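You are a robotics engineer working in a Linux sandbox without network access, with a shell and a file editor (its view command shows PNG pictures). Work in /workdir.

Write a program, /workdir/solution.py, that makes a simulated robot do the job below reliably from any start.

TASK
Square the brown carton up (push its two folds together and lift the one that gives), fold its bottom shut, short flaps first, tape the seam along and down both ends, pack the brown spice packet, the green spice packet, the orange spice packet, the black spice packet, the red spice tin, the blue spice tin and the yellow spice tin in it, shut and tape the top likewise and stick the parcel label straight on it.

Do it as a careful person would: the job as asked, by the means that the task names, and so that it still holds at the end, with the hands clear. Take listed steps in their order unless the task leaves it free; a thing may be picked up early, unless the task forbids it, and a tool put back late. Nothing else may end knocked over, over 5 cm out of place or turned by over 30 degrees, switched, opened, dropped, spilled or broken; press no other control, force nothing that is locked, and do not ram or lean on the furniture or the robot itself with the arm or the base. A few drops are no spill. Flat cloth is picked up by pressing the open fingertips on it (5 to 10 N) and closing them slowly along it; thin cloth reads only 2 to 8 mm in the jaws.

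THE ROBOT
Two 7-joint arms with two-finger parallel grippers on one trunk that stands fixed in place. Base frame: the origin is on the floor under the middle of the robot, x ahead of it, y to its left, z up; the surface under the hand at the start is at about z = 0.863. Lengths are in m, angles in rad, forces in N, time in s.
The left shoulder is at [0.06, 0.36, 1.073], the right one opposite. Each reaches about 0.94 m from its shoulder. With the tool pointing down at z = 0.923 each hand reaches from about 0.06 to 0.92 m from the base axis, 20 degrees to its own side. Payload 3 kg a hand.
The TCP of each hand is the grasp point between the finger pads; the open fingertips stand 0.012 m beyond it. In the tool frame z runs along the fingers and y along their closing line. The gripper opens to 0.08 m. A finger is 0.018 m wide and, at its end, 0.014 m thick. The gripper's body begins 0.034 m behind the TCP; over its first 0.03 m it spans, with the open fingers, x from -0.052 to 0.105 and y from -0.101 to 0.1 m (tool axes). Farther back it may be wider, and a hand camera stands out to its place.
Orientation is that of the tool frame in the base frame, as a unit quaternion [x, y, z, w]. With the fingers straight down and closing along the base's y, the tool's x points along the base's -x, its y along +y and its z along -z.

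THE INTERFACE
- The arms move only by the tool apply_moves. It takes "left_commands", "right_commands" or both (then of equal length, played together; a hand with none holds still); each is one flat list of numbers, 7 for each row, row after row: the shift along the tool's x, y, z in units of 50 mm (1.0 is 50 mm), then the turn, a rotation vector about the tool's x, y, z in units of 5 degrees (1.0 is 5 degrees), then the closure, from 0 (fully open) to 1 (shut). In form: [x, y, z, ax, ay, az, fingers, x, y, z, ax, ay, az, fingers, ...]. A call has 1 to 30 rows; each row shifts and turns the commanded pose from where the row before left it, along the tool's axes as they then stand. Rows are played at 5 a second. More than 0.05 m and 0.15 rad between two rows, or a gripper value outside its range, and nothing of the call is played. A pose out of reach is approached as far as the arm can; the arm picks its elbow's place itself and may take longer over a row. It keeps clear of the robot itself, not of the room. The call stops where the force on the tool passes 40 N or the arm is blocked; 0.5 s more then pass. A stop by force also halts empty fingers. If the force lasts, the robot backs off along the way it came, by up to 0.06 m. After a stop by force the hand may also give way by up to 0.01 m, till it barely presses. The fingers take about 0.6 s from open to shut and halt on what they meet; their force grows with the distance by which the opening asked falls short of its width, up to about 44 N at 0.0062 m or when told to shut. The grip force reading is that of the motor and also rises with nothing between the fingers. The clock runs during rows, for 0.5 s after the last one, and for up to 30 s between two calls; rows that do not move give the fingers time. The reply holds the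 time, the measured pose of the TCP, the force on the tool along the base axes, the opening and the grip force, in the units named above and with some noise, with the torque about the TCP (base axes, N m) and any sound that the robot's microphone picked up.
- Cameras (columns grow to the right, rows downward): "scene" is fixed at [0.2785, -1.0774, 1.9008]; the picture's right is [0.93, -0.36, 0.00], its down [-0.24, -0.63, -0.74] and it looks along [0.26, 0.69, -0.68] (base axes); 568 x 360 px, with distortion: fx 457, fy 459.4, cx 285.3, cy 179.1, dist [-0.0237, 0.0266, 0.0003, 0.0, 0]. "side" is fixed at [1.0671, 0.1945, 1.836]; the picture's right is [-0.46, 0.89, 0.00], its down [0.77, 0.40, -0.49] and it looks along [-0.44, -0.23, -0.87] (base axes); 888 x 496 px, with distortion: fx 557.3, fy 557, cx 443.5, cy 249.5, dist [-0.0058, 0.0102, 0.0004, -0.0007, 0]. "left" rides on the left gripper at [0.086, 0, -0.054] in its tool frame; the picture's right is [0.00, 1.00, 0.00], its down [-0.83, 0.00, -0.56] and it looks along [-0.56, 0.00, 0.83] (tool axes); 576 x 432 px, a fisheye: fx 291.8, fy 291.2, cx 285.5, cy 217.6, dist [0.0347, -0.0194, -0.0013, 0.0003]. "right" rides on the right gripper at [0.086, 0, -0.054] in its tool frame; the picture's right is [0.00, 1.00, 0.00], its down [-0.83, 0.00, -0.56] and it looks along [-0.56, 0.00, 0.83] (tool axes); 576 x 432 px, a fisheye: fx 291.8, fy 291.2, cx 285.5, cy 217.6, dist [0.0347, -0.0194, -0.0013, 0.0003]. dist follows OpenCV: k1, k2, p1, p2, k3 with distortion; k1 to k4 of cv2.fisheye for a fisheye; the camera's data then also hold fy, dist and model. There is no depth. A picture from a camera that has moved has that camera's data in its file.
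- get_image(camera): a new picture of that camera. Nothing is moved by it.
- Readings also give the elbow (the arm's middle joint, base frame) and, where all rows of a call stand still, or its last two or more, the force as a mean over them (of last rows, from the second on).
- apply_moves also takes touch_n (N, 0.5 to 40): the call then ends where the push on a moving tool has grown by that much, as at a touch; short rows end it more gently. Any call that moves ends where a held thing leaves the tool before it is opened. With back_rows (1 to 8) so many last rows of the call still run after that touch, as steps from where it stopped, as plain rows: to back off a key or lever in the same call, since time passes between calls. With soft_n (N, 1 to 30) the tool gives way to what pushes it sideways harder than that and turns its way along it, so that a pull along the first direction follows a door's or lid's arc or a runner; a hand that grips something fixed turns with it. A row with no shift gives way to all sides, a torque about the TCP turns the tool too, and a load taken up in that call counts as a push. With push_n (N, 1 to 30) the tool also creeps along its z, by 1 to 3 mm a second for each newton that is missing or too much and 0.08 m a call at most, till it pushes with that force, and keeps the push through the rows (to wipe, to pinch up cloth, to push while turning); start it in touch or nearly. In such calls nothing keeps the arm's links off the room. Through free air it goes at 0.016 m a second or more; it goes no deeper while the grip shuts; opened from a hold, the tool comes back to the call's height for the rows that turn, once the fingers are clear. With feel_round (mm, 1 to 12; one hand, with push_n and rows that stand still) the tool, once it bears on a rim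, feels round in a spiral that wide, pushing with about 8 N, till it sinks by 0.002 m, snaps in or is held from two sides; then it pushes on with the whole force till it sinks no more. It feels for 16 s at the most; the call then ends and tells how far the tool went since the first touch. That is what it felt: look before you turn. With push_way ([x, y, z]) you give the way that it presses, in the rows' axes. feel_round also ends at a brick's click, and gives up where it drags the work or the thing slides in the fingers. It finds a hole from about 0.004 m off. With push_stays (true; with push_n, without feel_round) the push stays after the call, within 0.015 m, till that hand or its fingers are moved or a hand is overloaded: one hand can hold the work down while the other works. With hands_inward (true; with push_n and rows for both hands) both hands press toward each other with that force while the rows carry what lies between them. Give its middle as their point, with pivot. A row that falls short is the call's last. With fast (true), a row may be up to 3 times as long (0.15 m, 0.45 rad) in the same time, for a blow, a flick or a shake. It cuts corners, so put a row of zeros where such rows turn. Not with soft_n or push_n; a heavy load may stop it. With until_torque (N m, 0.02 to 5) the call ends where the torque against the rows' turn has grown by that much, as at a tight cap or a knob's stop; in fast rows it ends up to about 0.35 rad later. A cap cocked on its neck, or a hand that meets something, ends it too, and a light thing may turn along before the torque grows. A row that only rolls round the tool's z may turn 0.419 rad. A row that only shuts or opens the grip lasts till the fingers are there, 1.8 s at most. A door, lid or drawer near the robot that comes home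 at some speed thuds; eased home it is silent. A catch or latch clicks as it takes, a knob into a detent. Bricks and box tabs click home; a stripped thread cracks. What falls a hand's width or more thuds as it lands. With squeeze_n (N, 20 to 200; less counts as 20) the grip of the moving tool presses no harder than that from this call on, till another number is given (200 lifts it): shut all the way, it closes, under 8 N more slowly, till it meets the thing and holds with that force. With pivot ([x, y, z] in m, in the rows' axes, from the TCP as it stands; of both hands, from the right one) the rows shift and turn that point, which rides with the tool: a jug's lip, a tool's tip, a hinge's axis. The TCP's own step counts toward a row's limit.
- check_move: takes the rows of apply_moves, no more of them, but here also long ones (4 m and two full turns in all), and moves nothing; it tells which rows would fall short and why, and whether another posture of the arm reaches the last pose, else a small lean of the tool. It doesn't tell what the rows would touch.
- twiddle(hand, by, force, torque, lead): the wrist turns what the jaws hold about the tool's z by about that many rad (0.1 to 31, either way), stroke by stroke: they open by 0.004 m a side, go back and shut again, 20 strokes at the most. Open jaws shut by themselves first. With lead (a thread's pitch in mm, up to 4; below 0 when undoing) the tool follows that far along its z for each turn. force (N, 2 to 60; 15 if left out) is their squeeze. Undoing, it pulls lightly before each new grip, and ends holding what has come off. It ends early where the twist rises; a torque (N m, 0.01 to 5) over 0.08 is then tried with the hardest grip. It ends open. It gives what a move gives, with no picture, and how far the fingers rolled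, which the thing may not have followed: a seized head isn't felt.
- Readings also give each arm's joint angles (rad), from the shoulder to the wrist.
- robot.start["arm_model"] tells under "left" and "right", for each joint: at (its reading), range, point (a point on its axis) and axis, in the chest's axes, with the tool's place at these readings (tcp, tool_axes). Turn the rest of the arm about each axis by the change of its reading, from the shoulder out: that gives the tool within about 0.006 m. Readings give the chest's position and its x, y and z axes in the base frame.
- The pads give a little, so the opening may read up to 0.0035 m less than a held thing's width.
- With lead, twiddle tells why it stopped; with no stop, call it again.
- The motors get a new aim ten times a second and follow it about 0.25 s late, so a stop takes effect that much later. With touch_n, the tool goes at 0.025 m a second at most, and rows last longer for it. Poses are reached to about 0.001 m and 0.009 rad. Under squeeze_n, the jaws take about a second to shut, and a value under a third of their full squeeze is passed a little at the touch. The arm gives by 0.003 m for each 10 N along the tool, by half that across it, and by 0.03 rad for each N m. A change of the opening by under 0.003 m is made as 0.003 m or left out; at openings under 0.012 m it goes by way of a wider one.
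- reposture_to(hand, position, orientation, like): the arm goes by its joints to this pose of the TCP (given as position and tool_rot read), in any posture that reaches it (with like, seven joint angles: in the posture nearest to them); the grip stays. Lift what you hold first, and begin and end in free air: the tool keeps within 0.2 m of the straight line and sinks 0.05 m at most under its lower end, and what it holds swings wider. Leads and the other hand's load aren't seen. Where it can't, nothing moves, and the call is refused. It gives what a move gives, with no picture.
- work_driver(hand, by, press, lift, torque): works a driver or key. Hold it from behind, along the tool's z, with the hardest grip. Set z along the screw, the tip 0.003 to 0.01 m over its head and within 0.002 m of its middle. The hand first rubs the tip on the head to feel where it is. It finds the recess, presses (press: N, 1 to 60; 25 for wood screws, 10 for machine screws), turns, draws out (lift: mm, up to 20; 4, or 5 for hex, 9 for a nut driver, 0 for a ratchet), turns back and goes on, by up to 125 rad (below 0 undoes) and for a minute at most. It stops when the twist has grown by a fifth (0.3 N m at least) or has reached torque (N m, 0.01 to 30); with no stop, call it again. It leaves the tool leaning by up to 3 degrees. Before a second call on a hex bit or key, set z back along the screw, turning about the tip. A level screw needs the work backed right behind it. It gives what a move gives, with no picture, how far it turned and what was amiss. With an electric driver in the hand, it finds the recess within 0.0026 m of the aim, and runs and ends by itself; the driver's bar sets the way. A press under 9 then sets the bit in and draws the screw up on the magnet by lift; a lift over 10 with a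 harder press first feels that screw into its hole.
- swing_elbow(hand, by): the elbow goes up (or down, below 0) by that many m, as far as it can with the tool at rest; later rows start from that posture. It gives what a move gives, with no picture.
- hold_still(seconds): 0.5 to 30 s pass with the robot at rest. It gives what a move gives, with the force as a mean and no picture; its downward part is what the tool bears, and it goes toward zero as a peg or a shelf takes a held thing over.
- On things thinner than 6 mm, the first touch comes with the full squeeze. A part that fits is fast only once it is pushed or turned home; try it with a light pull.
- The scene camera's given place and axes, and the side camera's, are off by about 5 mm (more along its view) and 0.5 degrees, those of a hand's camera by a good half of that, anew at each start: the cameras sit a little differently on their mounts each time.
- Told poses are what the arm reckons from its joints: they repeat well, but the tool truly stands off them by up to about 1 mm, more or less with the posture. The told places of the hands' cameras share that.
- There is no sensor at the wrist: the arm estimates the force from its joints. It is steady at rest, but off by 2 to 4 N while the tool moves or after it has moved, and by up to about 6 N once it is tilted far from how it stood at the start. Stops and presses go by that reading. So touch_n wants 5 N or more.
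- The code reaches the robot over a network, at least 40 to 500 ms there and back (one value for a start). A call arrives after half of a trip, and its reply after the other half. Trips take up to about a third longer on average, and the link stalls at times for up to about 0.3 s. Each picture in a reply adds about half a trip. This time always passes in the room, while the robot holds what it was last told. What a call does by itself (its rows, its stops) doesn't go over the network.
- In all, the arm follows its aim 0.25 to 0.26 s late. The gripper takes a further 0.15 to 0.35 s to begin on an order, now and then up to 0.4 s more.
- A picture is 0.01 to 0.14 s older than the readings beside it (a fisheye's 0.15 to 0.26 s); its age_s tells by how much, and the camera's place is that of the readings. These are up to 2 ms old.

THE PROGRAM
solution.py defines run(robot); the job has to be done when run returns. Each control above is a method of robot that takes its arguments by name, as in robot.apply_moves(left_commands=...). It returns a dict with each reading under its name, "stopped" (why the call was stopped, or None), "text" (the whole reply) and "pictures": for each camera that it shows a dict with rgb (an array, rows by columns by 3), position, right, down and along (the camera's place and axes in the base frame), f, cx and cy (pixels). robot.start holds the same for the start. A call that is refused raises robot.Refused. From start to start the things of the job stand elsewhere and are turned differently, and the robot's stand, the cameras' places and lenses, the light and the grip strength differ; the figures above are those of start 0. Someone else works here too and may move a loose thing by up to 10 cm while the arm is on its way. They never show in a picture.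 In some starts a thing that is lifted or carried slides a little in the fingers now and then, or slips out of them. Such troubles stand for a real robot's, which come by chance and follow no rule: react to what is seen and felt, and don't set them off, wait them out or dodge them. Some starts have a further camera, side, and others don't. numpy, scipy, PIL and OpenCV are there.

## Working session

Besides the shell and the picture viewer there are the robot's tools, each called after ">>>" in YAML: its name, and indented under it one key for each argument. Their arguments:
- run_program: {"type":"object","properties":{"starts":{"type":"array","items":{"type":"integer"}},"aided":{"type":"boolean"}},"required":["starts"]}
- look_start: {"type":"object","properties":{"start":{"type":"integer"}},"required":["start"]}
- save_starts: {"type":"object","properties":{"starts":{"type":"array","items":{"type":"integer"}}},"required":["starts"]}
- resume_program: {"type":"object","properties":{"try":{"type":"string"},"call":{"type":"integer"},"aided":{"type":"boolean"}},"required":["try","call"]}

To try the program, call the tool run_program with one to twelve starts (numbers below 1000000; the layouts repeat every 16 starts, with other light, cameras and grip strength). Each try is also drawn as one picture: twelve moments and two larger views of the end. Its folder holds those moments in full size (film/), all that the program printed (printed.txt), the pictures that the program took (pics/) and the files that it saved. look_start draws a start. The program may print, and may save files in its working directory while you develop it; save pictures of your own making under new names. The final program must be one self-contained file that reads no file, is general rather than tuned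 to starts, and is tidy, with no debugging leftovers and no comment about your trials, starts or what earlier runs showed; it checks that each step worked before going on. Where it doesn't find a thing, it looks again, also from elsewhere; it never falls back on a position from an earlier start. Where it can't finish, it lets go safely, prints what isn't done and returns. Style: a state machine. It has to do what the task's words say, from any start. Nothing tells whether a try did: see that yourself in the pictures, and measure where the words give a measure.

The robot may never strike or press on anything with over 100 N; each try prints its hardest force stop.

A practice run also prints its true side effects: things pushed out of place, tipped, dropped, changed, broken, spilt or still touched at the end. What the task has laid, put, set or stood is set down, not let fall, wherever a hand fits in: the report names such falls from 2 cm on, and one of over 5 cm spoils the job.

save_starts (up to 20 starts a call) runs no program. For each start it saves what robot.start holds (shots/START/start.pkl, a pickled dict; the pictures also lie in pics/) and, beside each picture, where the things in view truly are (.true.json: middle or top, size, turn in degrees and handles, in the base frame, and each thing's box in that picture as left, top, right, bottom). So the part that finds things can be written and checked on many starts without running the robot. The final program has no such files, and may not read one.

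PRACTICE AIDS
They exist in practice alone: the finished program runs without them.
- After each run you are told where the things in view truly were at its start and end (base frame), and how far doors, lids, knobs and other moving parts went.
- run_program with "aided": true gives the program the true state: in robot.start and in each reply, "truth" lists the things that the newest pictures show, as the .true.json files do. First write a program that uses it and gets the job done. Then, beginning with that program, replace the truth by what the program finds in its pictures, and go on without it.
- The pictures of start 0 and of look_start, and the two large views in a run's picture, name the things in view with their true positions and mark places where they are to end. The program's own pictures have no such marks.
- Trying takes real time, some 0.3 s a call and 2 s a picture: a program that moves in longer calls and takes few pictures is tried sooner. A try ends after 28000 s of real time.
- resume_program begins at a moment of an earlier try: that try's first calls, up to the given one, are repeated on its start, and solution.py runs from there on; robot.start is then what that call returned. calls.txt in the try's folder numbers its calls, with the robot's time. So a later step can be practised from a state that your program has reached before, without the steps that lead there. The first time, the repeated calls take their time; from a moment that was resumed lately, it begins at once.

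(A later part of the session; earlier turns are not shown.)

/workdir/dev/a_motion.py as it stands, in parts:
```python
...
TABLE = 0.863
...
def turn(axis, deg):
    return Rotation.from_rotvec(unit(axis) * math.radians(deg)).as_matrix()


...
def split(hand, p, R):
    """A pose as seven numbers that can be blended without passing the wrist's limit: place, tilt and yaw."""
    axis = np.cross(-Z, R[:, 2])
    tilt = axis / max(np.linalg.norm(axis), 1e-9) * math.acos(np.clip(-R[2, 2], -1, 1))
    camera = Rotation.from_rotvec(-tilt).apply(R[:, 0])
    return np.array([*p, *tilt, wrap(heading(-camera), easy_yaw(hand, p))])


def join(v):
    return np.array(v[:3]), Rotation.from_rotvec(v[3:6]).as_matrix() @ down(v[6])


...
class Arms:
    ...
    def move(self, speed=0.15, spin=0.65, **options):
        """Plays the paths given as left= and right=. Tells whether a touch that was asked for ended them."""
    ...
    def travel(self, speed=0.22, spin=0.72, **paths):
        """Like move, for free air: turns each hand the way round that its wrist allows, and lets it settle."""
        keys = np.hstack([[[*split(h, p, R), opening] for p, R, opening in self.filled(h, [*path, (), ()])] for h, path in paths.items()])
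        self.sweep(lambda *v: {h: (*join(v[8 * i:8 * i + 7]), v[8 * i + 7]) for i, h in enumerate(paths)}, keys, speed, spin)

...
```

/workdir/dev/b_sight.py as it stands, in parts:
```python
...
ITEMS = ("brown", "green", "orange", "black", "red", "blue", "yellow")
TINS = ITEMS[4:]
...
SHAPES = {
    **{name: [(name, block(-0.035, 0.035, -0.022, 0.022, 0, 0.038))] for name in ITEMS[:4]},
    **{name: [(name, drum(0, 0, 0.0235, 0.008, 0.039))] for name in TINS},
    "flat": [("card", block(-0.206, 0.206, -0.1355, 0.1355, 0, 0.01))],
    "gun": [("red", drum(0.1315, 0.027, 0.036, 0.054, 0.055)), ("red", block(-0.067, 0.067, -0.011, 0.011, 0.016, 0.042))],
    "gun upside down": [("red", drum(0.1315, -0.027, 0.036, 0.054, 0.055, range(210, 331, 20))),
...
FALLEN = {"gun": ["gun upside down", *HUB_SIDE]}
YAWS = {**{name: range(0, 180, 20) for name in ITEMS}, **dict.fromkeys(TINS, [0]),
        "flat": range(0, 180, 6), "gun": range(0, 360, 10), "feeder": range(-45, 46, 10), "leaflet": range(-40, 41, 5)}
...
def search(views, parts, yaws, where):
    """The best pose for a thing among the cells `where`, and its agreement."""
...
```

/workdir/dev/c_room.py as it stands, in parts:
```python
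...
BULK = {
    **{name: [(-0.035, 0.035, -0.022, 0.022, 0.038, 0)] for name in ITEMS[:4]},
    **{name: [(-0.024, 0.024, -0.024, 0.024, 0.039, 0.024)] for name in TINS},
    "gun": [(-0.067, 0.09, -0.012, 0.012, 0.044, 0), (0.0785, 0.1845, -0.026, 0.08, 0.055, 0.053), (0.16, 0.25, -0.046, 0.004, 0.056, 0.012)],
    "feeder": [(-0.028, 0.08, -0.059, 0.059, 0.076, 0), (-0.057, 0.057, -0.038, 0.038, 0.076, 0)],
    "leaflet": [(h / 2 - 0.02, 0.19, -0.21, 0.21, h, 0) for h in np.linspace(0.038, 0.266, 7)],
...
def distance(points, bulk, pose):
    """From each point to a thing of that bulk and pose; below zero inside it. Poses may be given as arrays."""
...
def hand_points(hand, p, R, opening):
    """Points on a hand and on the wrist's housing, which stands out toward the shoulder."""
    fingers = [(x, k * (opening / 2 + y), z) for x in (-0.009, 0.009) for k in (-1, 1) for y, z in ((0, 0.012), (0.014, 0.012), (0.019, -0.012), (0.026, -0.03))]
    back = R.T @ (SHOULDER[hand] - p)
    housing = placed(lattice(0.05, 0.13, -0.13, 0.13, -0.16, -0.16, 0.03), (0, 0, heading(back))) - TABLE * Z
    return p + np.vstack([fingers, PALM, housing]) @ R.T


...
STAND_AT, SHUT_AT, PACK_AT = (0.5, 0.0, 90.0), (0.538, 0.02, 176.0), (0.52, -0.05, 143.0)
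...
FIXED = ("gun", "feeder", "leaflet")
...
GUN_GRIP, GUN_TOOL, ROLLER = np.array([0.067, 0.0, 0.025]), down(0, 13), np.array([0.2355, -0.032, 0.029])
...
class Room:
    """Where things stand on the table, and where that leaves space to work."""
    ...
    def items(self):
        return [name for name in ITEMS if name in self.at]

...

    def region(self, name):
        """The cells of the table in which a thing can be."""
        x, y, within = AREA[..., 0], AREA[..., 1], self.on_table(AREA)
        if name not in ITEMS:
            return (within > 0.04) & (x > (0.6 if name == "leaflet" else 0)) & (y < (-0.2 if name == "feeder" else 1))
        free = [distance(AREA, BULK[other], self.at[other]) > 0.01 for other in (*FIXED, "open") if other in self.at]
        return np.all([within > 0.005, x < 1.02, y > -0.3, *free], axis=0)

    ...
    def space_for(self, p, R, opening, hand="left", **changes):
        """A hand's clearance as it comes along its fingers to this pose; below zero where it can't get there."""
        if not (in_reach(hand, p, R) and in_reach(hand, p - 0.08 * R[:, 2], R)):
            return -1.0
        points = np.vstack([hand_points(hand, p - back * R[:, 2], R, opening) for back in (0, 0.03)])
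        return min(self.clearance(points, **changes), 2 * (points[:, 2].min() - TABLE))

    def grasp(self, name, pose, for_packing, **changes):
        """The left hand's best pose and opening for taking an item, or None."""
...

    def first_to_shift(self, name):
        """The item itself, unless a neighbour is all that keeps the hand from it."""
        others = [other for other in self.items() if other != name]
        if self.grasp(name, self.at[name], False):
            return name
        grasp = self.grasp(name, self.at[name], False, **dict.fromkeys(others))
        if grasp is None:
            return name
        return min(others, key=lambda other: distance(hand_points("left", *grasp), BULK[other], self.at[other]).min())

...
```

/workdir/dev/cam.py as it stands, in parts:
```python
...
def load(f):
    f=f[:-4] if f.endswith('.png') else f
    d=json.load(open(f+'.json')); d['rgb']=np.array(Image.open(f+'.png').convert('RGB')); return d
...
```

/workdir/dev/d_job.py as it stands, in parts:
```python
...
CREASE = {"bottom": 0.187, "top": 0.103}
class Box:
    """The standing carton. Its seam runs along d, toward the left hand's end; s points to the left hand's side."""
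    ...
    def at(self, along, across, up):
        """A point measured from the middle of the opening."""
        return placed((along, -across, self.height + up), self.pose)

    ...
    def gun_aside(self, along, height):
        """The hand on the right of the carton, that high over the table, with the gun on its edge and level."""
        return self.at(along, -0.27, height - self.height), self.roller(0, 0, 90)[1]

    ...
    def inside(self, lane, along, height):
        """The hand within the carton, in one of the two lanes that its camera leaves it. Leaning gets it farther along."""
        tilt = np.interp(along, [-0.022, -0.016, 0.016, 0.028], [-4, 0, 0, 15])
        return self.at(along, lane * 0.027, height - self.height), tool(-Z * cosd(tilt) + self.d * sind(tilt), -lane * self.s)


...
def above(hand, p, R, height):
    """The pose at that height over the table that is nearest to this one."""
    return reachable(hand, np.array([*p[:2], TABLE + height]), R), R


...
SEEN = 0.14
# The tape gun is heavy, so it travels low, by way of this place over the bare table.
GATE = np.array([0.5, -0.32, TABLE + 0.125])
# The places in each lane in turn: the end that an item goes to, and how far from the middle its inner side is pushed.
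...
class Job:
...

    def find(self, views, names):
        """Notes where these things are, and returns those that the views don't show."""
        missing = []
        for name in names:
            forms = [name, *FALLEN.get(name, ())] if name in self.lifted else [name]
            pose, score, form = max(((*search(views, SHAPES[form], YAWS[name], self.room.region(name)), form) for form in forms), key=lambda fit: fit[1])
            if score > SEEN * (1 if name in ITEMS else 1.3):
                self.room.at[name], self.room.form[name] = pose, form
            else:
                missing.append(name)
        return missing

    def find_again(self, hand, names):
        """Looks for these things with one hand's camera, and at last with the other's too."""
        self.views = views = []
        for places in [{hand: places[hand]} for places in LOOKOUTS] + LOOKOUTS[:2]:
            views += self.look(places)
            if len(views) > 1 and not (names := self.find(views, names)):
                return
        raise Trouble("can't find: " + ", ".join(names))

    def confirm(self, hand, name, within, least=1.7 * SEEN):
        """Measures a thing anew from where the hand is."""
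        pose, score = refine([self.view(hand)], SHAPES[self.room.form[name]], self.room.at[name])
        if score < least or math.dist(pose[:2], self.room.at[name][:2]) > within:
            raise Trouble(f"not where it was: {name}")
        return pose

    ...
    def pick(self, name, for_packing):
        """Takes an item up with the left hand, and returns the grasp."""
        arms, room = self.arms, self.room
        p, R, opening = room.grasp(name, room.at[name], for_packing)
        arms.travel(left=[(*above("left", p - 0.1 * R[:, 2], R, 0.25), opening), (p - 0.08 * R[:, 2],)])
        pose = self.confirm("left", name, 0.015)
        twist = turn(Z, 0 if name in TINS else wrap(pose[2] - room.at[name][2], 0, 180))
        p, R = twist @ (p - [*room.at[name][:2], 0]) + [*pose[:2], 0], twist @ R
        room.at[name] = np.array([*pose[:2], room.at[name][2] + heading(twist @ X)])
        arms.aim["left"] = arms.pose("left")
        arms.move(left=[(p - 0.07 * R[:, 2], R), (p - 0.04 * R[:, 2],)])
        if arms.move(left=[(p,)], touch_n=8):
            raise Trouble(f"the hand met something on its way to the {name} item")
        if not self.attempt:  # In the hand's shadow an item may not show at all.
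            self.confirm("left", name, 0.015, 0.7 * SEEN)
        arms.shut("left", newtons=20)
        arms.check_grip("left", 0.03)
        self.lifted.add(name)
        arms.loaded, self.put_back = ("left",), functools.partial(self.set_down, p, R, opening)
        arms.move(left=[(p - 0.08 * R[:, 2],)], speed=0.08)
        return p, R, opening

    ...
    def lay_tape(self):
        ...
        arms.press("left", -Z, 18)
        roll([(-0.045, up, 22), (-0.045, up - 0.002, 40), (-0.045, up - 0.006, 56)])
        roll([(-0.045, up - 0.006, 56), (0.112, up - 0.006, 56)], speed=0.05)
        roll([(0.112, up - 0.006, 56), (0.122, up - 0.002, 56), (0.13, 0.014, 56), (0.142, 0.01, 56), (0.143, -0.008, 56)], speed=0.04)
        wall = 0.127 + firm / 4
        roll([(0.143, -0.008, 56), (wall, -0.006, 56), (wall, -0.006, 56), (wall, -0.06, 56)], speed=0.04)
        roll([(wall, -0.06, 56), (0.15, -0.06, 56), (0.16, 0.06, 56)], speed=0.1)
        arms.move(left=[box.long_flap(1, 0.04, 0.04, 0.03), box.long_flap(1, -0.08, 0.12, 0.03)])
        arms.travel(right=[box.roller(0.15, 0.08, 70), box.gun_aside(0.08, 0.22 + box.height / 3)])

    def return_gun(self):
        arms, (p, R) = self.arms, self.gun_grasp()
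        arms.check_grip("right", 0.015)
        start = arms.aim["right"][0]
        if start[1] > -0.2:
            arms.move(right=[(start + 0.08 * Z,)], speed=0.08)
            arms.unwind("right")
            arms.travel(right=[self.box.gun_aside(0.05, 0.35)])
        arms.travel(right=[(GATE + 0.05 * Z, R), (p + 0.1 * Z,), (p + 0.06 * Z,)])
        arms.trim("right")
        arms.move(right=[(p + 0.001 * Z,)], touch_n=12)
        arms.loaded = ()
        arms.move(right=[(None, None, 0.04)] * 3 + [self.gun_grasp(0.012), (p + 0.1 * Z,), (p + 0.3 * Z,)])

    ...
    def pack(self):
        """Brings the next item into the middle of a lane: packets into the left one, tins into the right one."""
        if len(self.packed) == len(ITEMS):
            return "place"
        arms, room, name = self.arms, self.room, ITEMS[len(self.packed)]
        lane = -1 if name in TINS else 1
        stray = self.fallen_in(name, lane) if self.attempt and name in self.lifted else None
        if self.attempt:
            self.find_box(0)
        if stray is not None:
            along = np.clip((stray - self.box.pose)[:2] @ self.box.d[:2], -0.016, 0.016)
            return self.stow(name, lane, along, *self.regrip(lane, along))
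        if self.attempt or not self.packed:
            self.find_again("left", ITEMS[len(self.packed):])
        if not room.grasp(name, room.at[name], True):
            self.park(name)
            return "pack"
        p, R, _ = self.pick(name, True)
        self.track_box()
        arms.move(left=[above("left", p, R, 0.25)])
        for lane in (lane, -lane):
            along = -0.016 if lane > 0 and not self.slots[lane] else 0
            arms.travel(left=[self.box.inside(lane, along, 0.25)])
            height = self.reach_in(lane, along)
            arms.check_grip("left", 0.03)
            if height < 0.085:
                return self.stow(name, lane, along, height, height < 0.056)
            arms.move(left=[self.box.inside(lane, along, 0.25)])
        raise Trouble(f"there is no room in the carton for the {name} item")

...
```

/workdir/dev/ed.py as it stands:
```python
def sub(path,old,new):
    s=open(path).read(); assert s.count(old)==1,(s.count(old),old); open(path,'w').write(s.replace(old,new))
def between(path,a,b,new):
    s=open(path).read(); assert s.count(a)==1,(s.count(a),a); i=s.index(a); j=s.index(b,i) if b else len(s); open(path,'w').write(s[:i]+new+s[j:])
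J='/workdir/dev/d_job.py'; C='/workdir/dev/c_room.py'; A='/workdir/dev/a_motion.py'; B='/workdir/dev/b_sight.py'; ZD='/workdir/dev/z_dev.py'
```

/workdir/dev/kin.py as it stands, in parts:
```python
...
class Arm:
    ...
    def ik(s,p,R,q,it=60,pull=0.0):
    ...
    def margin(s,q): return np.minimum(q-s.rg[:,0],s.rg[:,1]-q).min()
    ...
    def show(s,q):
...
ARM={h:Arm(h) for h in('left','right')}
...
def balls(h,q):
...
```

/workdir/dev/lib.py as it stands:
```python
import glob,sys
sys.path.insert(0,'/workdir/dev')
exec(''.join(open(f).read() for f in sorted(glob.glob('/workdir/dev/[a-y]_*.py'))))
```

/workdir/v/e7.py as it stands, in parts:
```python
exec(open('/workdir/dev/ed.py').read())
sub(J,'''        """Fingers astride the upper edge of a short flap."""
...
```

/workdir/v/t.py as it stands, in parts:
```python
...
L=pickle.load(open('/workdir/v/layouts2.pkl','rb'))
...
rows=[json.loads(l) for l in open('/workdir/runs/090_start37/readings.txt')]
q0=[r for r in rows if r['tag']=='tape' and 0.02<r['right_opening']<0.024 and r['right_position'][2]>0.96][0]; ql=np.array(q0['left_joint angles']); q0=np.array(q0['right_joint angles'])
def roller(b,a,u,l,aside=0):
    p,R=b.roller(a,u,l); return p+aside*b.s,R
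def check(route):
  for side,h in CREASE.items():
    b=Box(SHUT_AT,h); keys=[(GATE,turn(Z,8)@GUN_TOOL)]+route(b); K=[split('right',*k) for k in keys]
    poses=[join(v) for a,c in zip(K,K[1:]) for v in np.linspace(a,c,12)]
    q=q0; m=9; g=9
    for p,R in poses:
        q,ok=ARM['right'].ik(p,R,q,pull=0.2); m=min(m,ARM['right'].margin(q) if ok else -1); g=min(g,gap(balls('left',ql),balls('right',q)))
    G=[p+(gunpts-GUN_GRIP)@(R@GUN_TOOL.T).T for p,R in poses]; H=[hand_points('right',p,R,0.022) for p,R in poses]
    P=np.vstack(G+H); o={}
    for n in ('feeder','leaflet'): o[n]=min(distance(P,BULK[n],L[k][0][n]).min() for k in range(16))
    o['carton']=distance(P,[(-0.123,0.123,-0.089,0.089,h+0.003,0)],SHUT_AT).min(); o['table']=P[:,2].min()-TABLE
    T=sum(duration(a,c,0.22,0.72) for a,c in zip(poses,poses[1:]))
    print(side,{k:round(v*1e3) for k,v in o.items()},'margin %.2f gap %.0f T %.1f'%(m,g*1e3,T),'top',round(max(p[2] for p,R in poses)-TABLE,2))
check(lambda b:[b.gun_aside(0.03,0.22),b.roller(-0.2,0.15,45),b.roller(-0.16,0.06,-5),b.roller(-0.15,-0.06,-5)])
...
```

View /workdir/runs/094_start50/film.png

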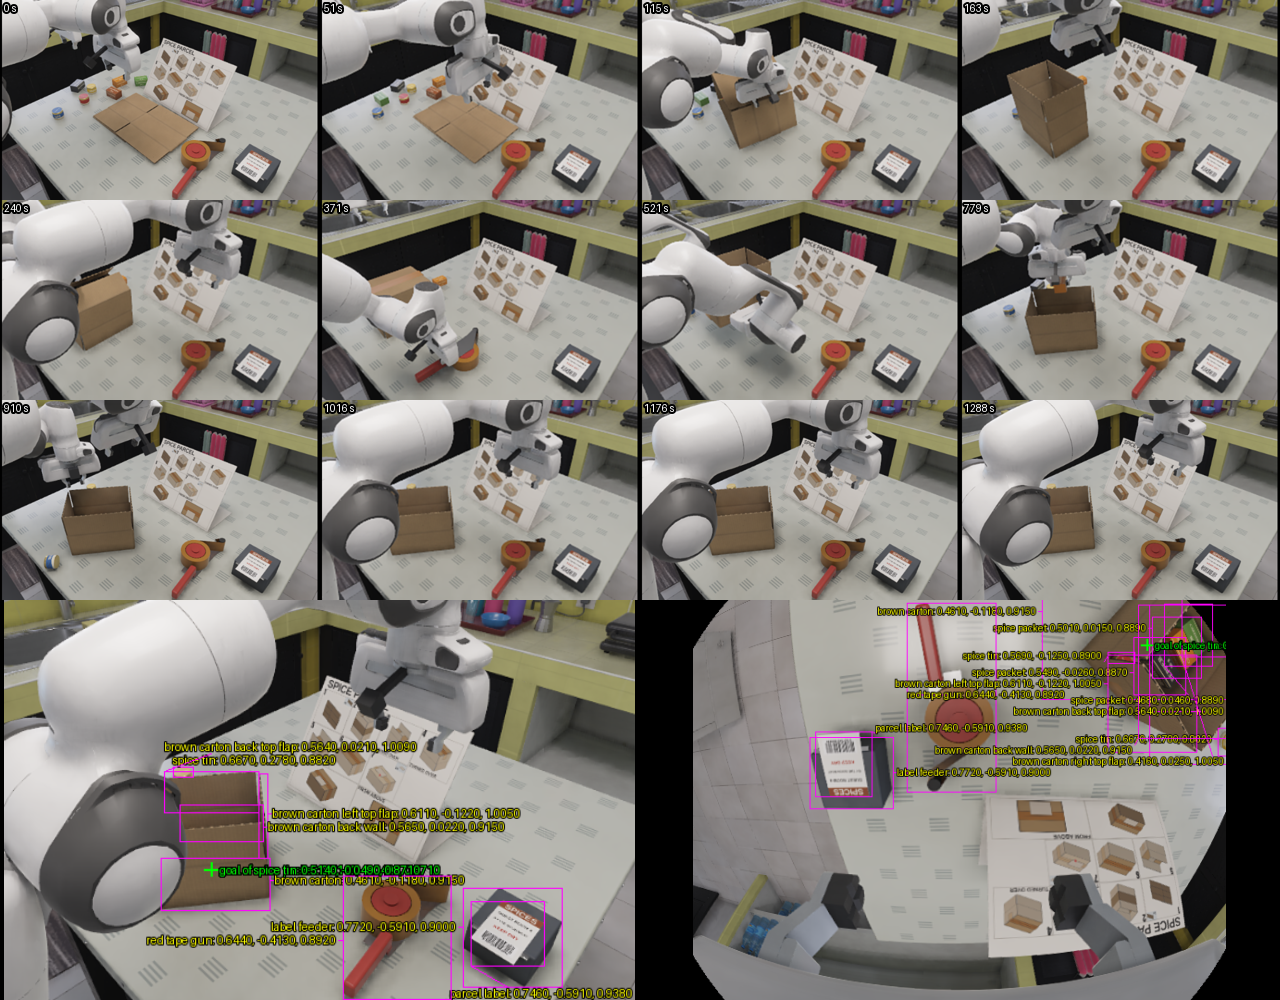

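```bash
cd /workdir; grep -B14 "not where it was: blue" runs/094_start54/log.txt | grep -E "moved|!!"; grep -B8 "not where it was: orange" runs/094_start53/log.txt | grep -E "moved|!!"; cat > v/t2.py <<'E'
src=open('/workdir/v/t.py').read(); exec(src[:src.index('def check')])
R0=[r for r in rows if r['tag']=='tape' and 0.02<r['right_opening']<0.024 and r['right_position'][1]<-0.2 and r['right_position'][2]>1.1][0]; q0=np.array(R0['right_joint angles']); ql=np.array(R0['left_joint angles'])
def check(route):
  for side,h in CREASE.items():
    b=Box(SHUT_AT,h); keys=route(b); K=[split('right',*k) for k in keys]
    poses=[join(v) for a,c in zip(K,K[1:]) for v in np.linspace(a,c,12)]
    q=q0; m=9; low=9; Q=[]
    for p,R in poses:
        q,ok=ARM['right'].ik(p,R,q,pull=0.2); m=min(m,ARM['right'].margin(q) if ok else -1); c,r=balls('right',q); low=min(low,(c[3:,2]-r[3:]).min()); Q.append(q)
    G=[p+(gunpts-GUN_GRIP)@(R@GUN_TOOL.T).T for p,R in poses]; H=[hand_points('right',p,R,0.022) for p,R in poses]
    P=np.vstack(G+H); o={}
    for n in ('feeder','leaflet'): o[n]=min(distance(P,BULK[n],L[k][0][n]).min() for k in range(16))
    o['carton']=distance(P,[(-0.123,0.123,-0.089,0.089,h+0.003,0)],SHUT_AT).min(); o['hand']=np.vstack(H)[:,2].min()-TABLE; o['gun']=np.vstack(G)[:,2].min()-TABLE; o['arm']=low-TABLE
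    print(side,{k:round(v*1e3) for k,v in o.items()},'margin %.2f'%m,np.round(Q[11],2))
F=turn(Z,8)@GUN_TOOL
check(lambda b:[b.gun_aside(0.08,0.22+b.height/3),(GATE+0.05*Z,F)])
check(lambda b:[b.gun_aside(0.08,0.22+b.height/3),b.gun_aside(0.06,0.16),(GATE-0.02*Z,F)])
def half(b,h):
    v=(split('right',*b.gun_aside(0.06,h))+split('right',GATE,F))/2; v[2]=TABLE+h; return join(v)
check(lambda b:[b.gun_aside(0.08,0.22+b.height/3),b.gun_aside(0.06,0.17),half(b,0.12),(GATE,F)])
E
python3 v/t2.py
```

```text
.. blue moved (-5,-16,25) score 0.73
!! pack: not where it was: blue
.. blue moved (-6,-15,21) score 0.73
!! pack: not where it was: blue
.. orange moved (-5,15,-2) score 0.07
!! pack: not where it was: orange
bottom {'feeder': 83, 'leaflet': 112, 'carton': 140, 'hand': 127, 'gun': 152, 'arm': 145} margin 0.24 [-0.07 -0.39  0.16  2.63  0.11  0.67 -0.14]
top {'feeder': 83, 'leaflet': 112, 'carton': 142, 'hand': 108, 'gun': 152, 'arm': 145} margin 0.23 [-0.06 -0.39  0.15  2.63  0.11  0.67 -0.13]
bottom {'feeder': 82, 'leaflet': 94, 'carton': 139, 'hand': 38, 'gun': 81, 'arm': 52} margin 0.24 [ 0.66 -0.17 -0.89  2.74  1.57  1.42 -1.07]
top {'feeder': 82, 'leaflet': 94, 'carton': 141, 'hand': 38, 'gun': 81, 'arm': 52} margin 0.23 [ 0.67 -0.17 -0.9   2.74  1.57  1.42 -1.07]
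bottom {'feeder': 82, 'leaflet': 94, 'carton': 139, 'hand': 47, 'gun': 82, 'arm': 62} margin 0.24 [ 0.65 -0.22 -0.87  2.75  1.56  1.39 -1.04]
top {'feeder': 82, 'leaflet': 94, 'carton': 141, 'hand': 47, 'gun': 82, 'arm': 62} margin 0.23 [ 0.65 -0.22 -0.88  2.75  1.56  1.38 -1.04]
```

```bash
cd /workdir; python3 - <<'E'
exec(open('dev/ed.py').read())
sub(J,'''box.gun_aside(0.08, 0.22 + box.height / 3)])''','''box.gun_aside(0.08, 0.22 + box.height / 3), box.gun_aside(0.06, 0.165)])''')
sub(J,'''        arms.travel(right=[(GATE + 0.05 * Z, R), (p + 0.1 * Z,)''','''        arms.travel(right=[(GATE, R), (p + 0.1 * Z,)''')
sub(J,'GATE = np.array([0.5, -0.32, TABLE + 0.125])','GATE = np.array([0.5, -0.32, TABLE + 0.11])')
sub(J,'''pose = self.confirm("left", name, 0.015)''','''pose = self.confirm("left", name, 0.025)''')
between(J,'    def find(self, views, names):','    def find_again','''    def find(self, views, names):
        """Notes where these things are, and returns those that the views don't show. Of two items that fit one place, the likelier has it."""
        room, missing = self.room, list(names)

        def best_fit(name):
            forms = [name, *FALLEN.get(name, ())] if name in self.lifted else [name]
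            return max(((*search(views, SHAPES[form], YAWS[name], room.region(name, missing)), form) for form in forms), key=lambda fit: fit[1])

        for group in ([name for name in names if name not in ITEMS], [name for name in names if name in ITEMS]):
            for name, (pose, score, form) in sorted({name: best_fit(name) for name in group}.items(), key=lambda fit: -fit[1][1]):
                if any(math.dist(pose[:2], room.at[other][:2]) < 0.03 for other in room.items() if other not in missing):
                    pose, score, form = best_fit(name)
                if score > SEEN * (1 if name in ITEMS else 1.3):
                    room.at[name], room.form[name] = pose, form
                    missing.remove(name)
        return missing

''')
sub(C,'''    def region(self, name):
        """The cells of the table in which a thing can be."""''','''    def region(self, name, unknown=ITEMS):
        """The cells of the table in which a thing can be, leaving aside the `unknown` things."""''')
sub(C,'''for other in (*FIXED, "open") if other in self.at]''','''for other in (*FIXED, "open", *ITEMS) if other in self.at and other not in unknown]''')
sub(C,'''    def first_to_shift(self, name):''','''    def is_free(self, name, path):
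        """Whether the left hand can carry that item through these poses."""
        keys = [split("left", *pose) for pose in path]
        return all(self.space_for(*join(key), 0.05, **{name: None}) > 0.003 for a, b in zip(keys, keys[1:]) for key in np.linspace(a, b, 7))

    def first_to_shift(self, name):''')
sub(J,'''        arms.move(left=[above("left", p, R, 0.25)])
        for lane in (lane, -lane):''','''        box, (p, R) = self.box, arms.aim["left"]
        gate = box.at(0, 0.22, p[2] - TABLE - box.height), box.inside(lane, 0, 0)[1]
        low_way = [(p, R), (p + max((gate[0] - p) @ box.s, 0) * box.s, R), gate]
        arms.travel(left=[*(low_way if room.is_free(name, low_way) else [above("left", p, R, 0.25)]), above("left", *gate, 0.25)])
        for lane in (lane, -lane):''')
sub(J,'''        """Brings the next item into the middle of a lane: packets into the left one, tins into the right one."""''','''        """Brings the next item into the middle of a lane: packets into the left one, tins into the right one.

        It travels low and comes in over the left wall, so that it stays on the table if it slips."""''')
sub(J,'''        p, R, _ = self.pick(name, True)
''','''        self.pick(name, True)
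''')
E
cat > v/t3.py <<'E'
exec(open('/workdir/dev/lib.py').read())
import pickle,glob
for d in sorted(glob.glob('/workdir/runs/094*'))+sorted(glob.glob('/workdir/runs/090*'))[1:]:
    o=[]
    for s in pickle.load(open(d+'/states.pkl','rb')):
        k=len(s['job']['packed'])
        if s['state']!='pack' or k>6 or s['job']['attempt']: continue
        name=ITEMS[k]; room=Room(); room.at,room.corner,room.form=s['at'],s['corner'],s['form']; box=Box(*s['box']); g=room.grasp(name,room.at[name],True)
        if not g: o.append('-'); continue
        p,R=g[0]+0.08*Z,g[1]; lane=-1 if name in TINS else 1
        gate = box.at(0, 0.22, p[2] - TABLE - box.height), box.inside(lane, 0, 0)[1]
        low_way = [(p, R), (p + max((gate[0] - p) @ box.s, 0) * box.s, R), gate]
        o.append('low' if room.is_free(name,low_way) else 'HIGH(%.2f,%.2f)'%tuple(p[:2]))
    print(d[-7:],*o)
E
python3 v/t3.py
```

```text
start48 low low low low low low low
start49 low low low low low low low
start50 low low low low low low low
start51 low low low low low low low
start52 low low low low low low low
start53 low low low low low low low
start54 low low low low low low low
start55 low low low low low low low
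start17 low low low low low low low
start19 low low low low low low low
start25 low low low low low low low
start27 low low low low low low low
start29 low low low low low low low
start30 low HIGH(0.82,0.21) low low low low low
start37 low low low low low low low
```

```bash
cd /workdir && ls && ls dev && wc -l dev/[a-z]_*.py
```

```text
__pycache__
dev
pics
runs
shots
solution.py
start0
v
a_motion.py
b_sight.py
base0.py
c_room.py
cam.py
d_job.py
data.py
ed.py
gaps.py
gunplan.py
kin.py
last.sh
lay.py
lc.sh
lg.sh
lib.py
mk.sh
mock.py
mockhook.py
mont.py
old_d_job_065.txt
old_job.txt
ov.py
plan.py
res.py
sm.sh
sum.py
tr.py
z_dev.py
  199 dev/a_motion.py
  270 dev/b_sight.py
  295 dev/c_room.py
  877 dev/d_job.py
  115 dev/z_dev.py
 1756 total
```

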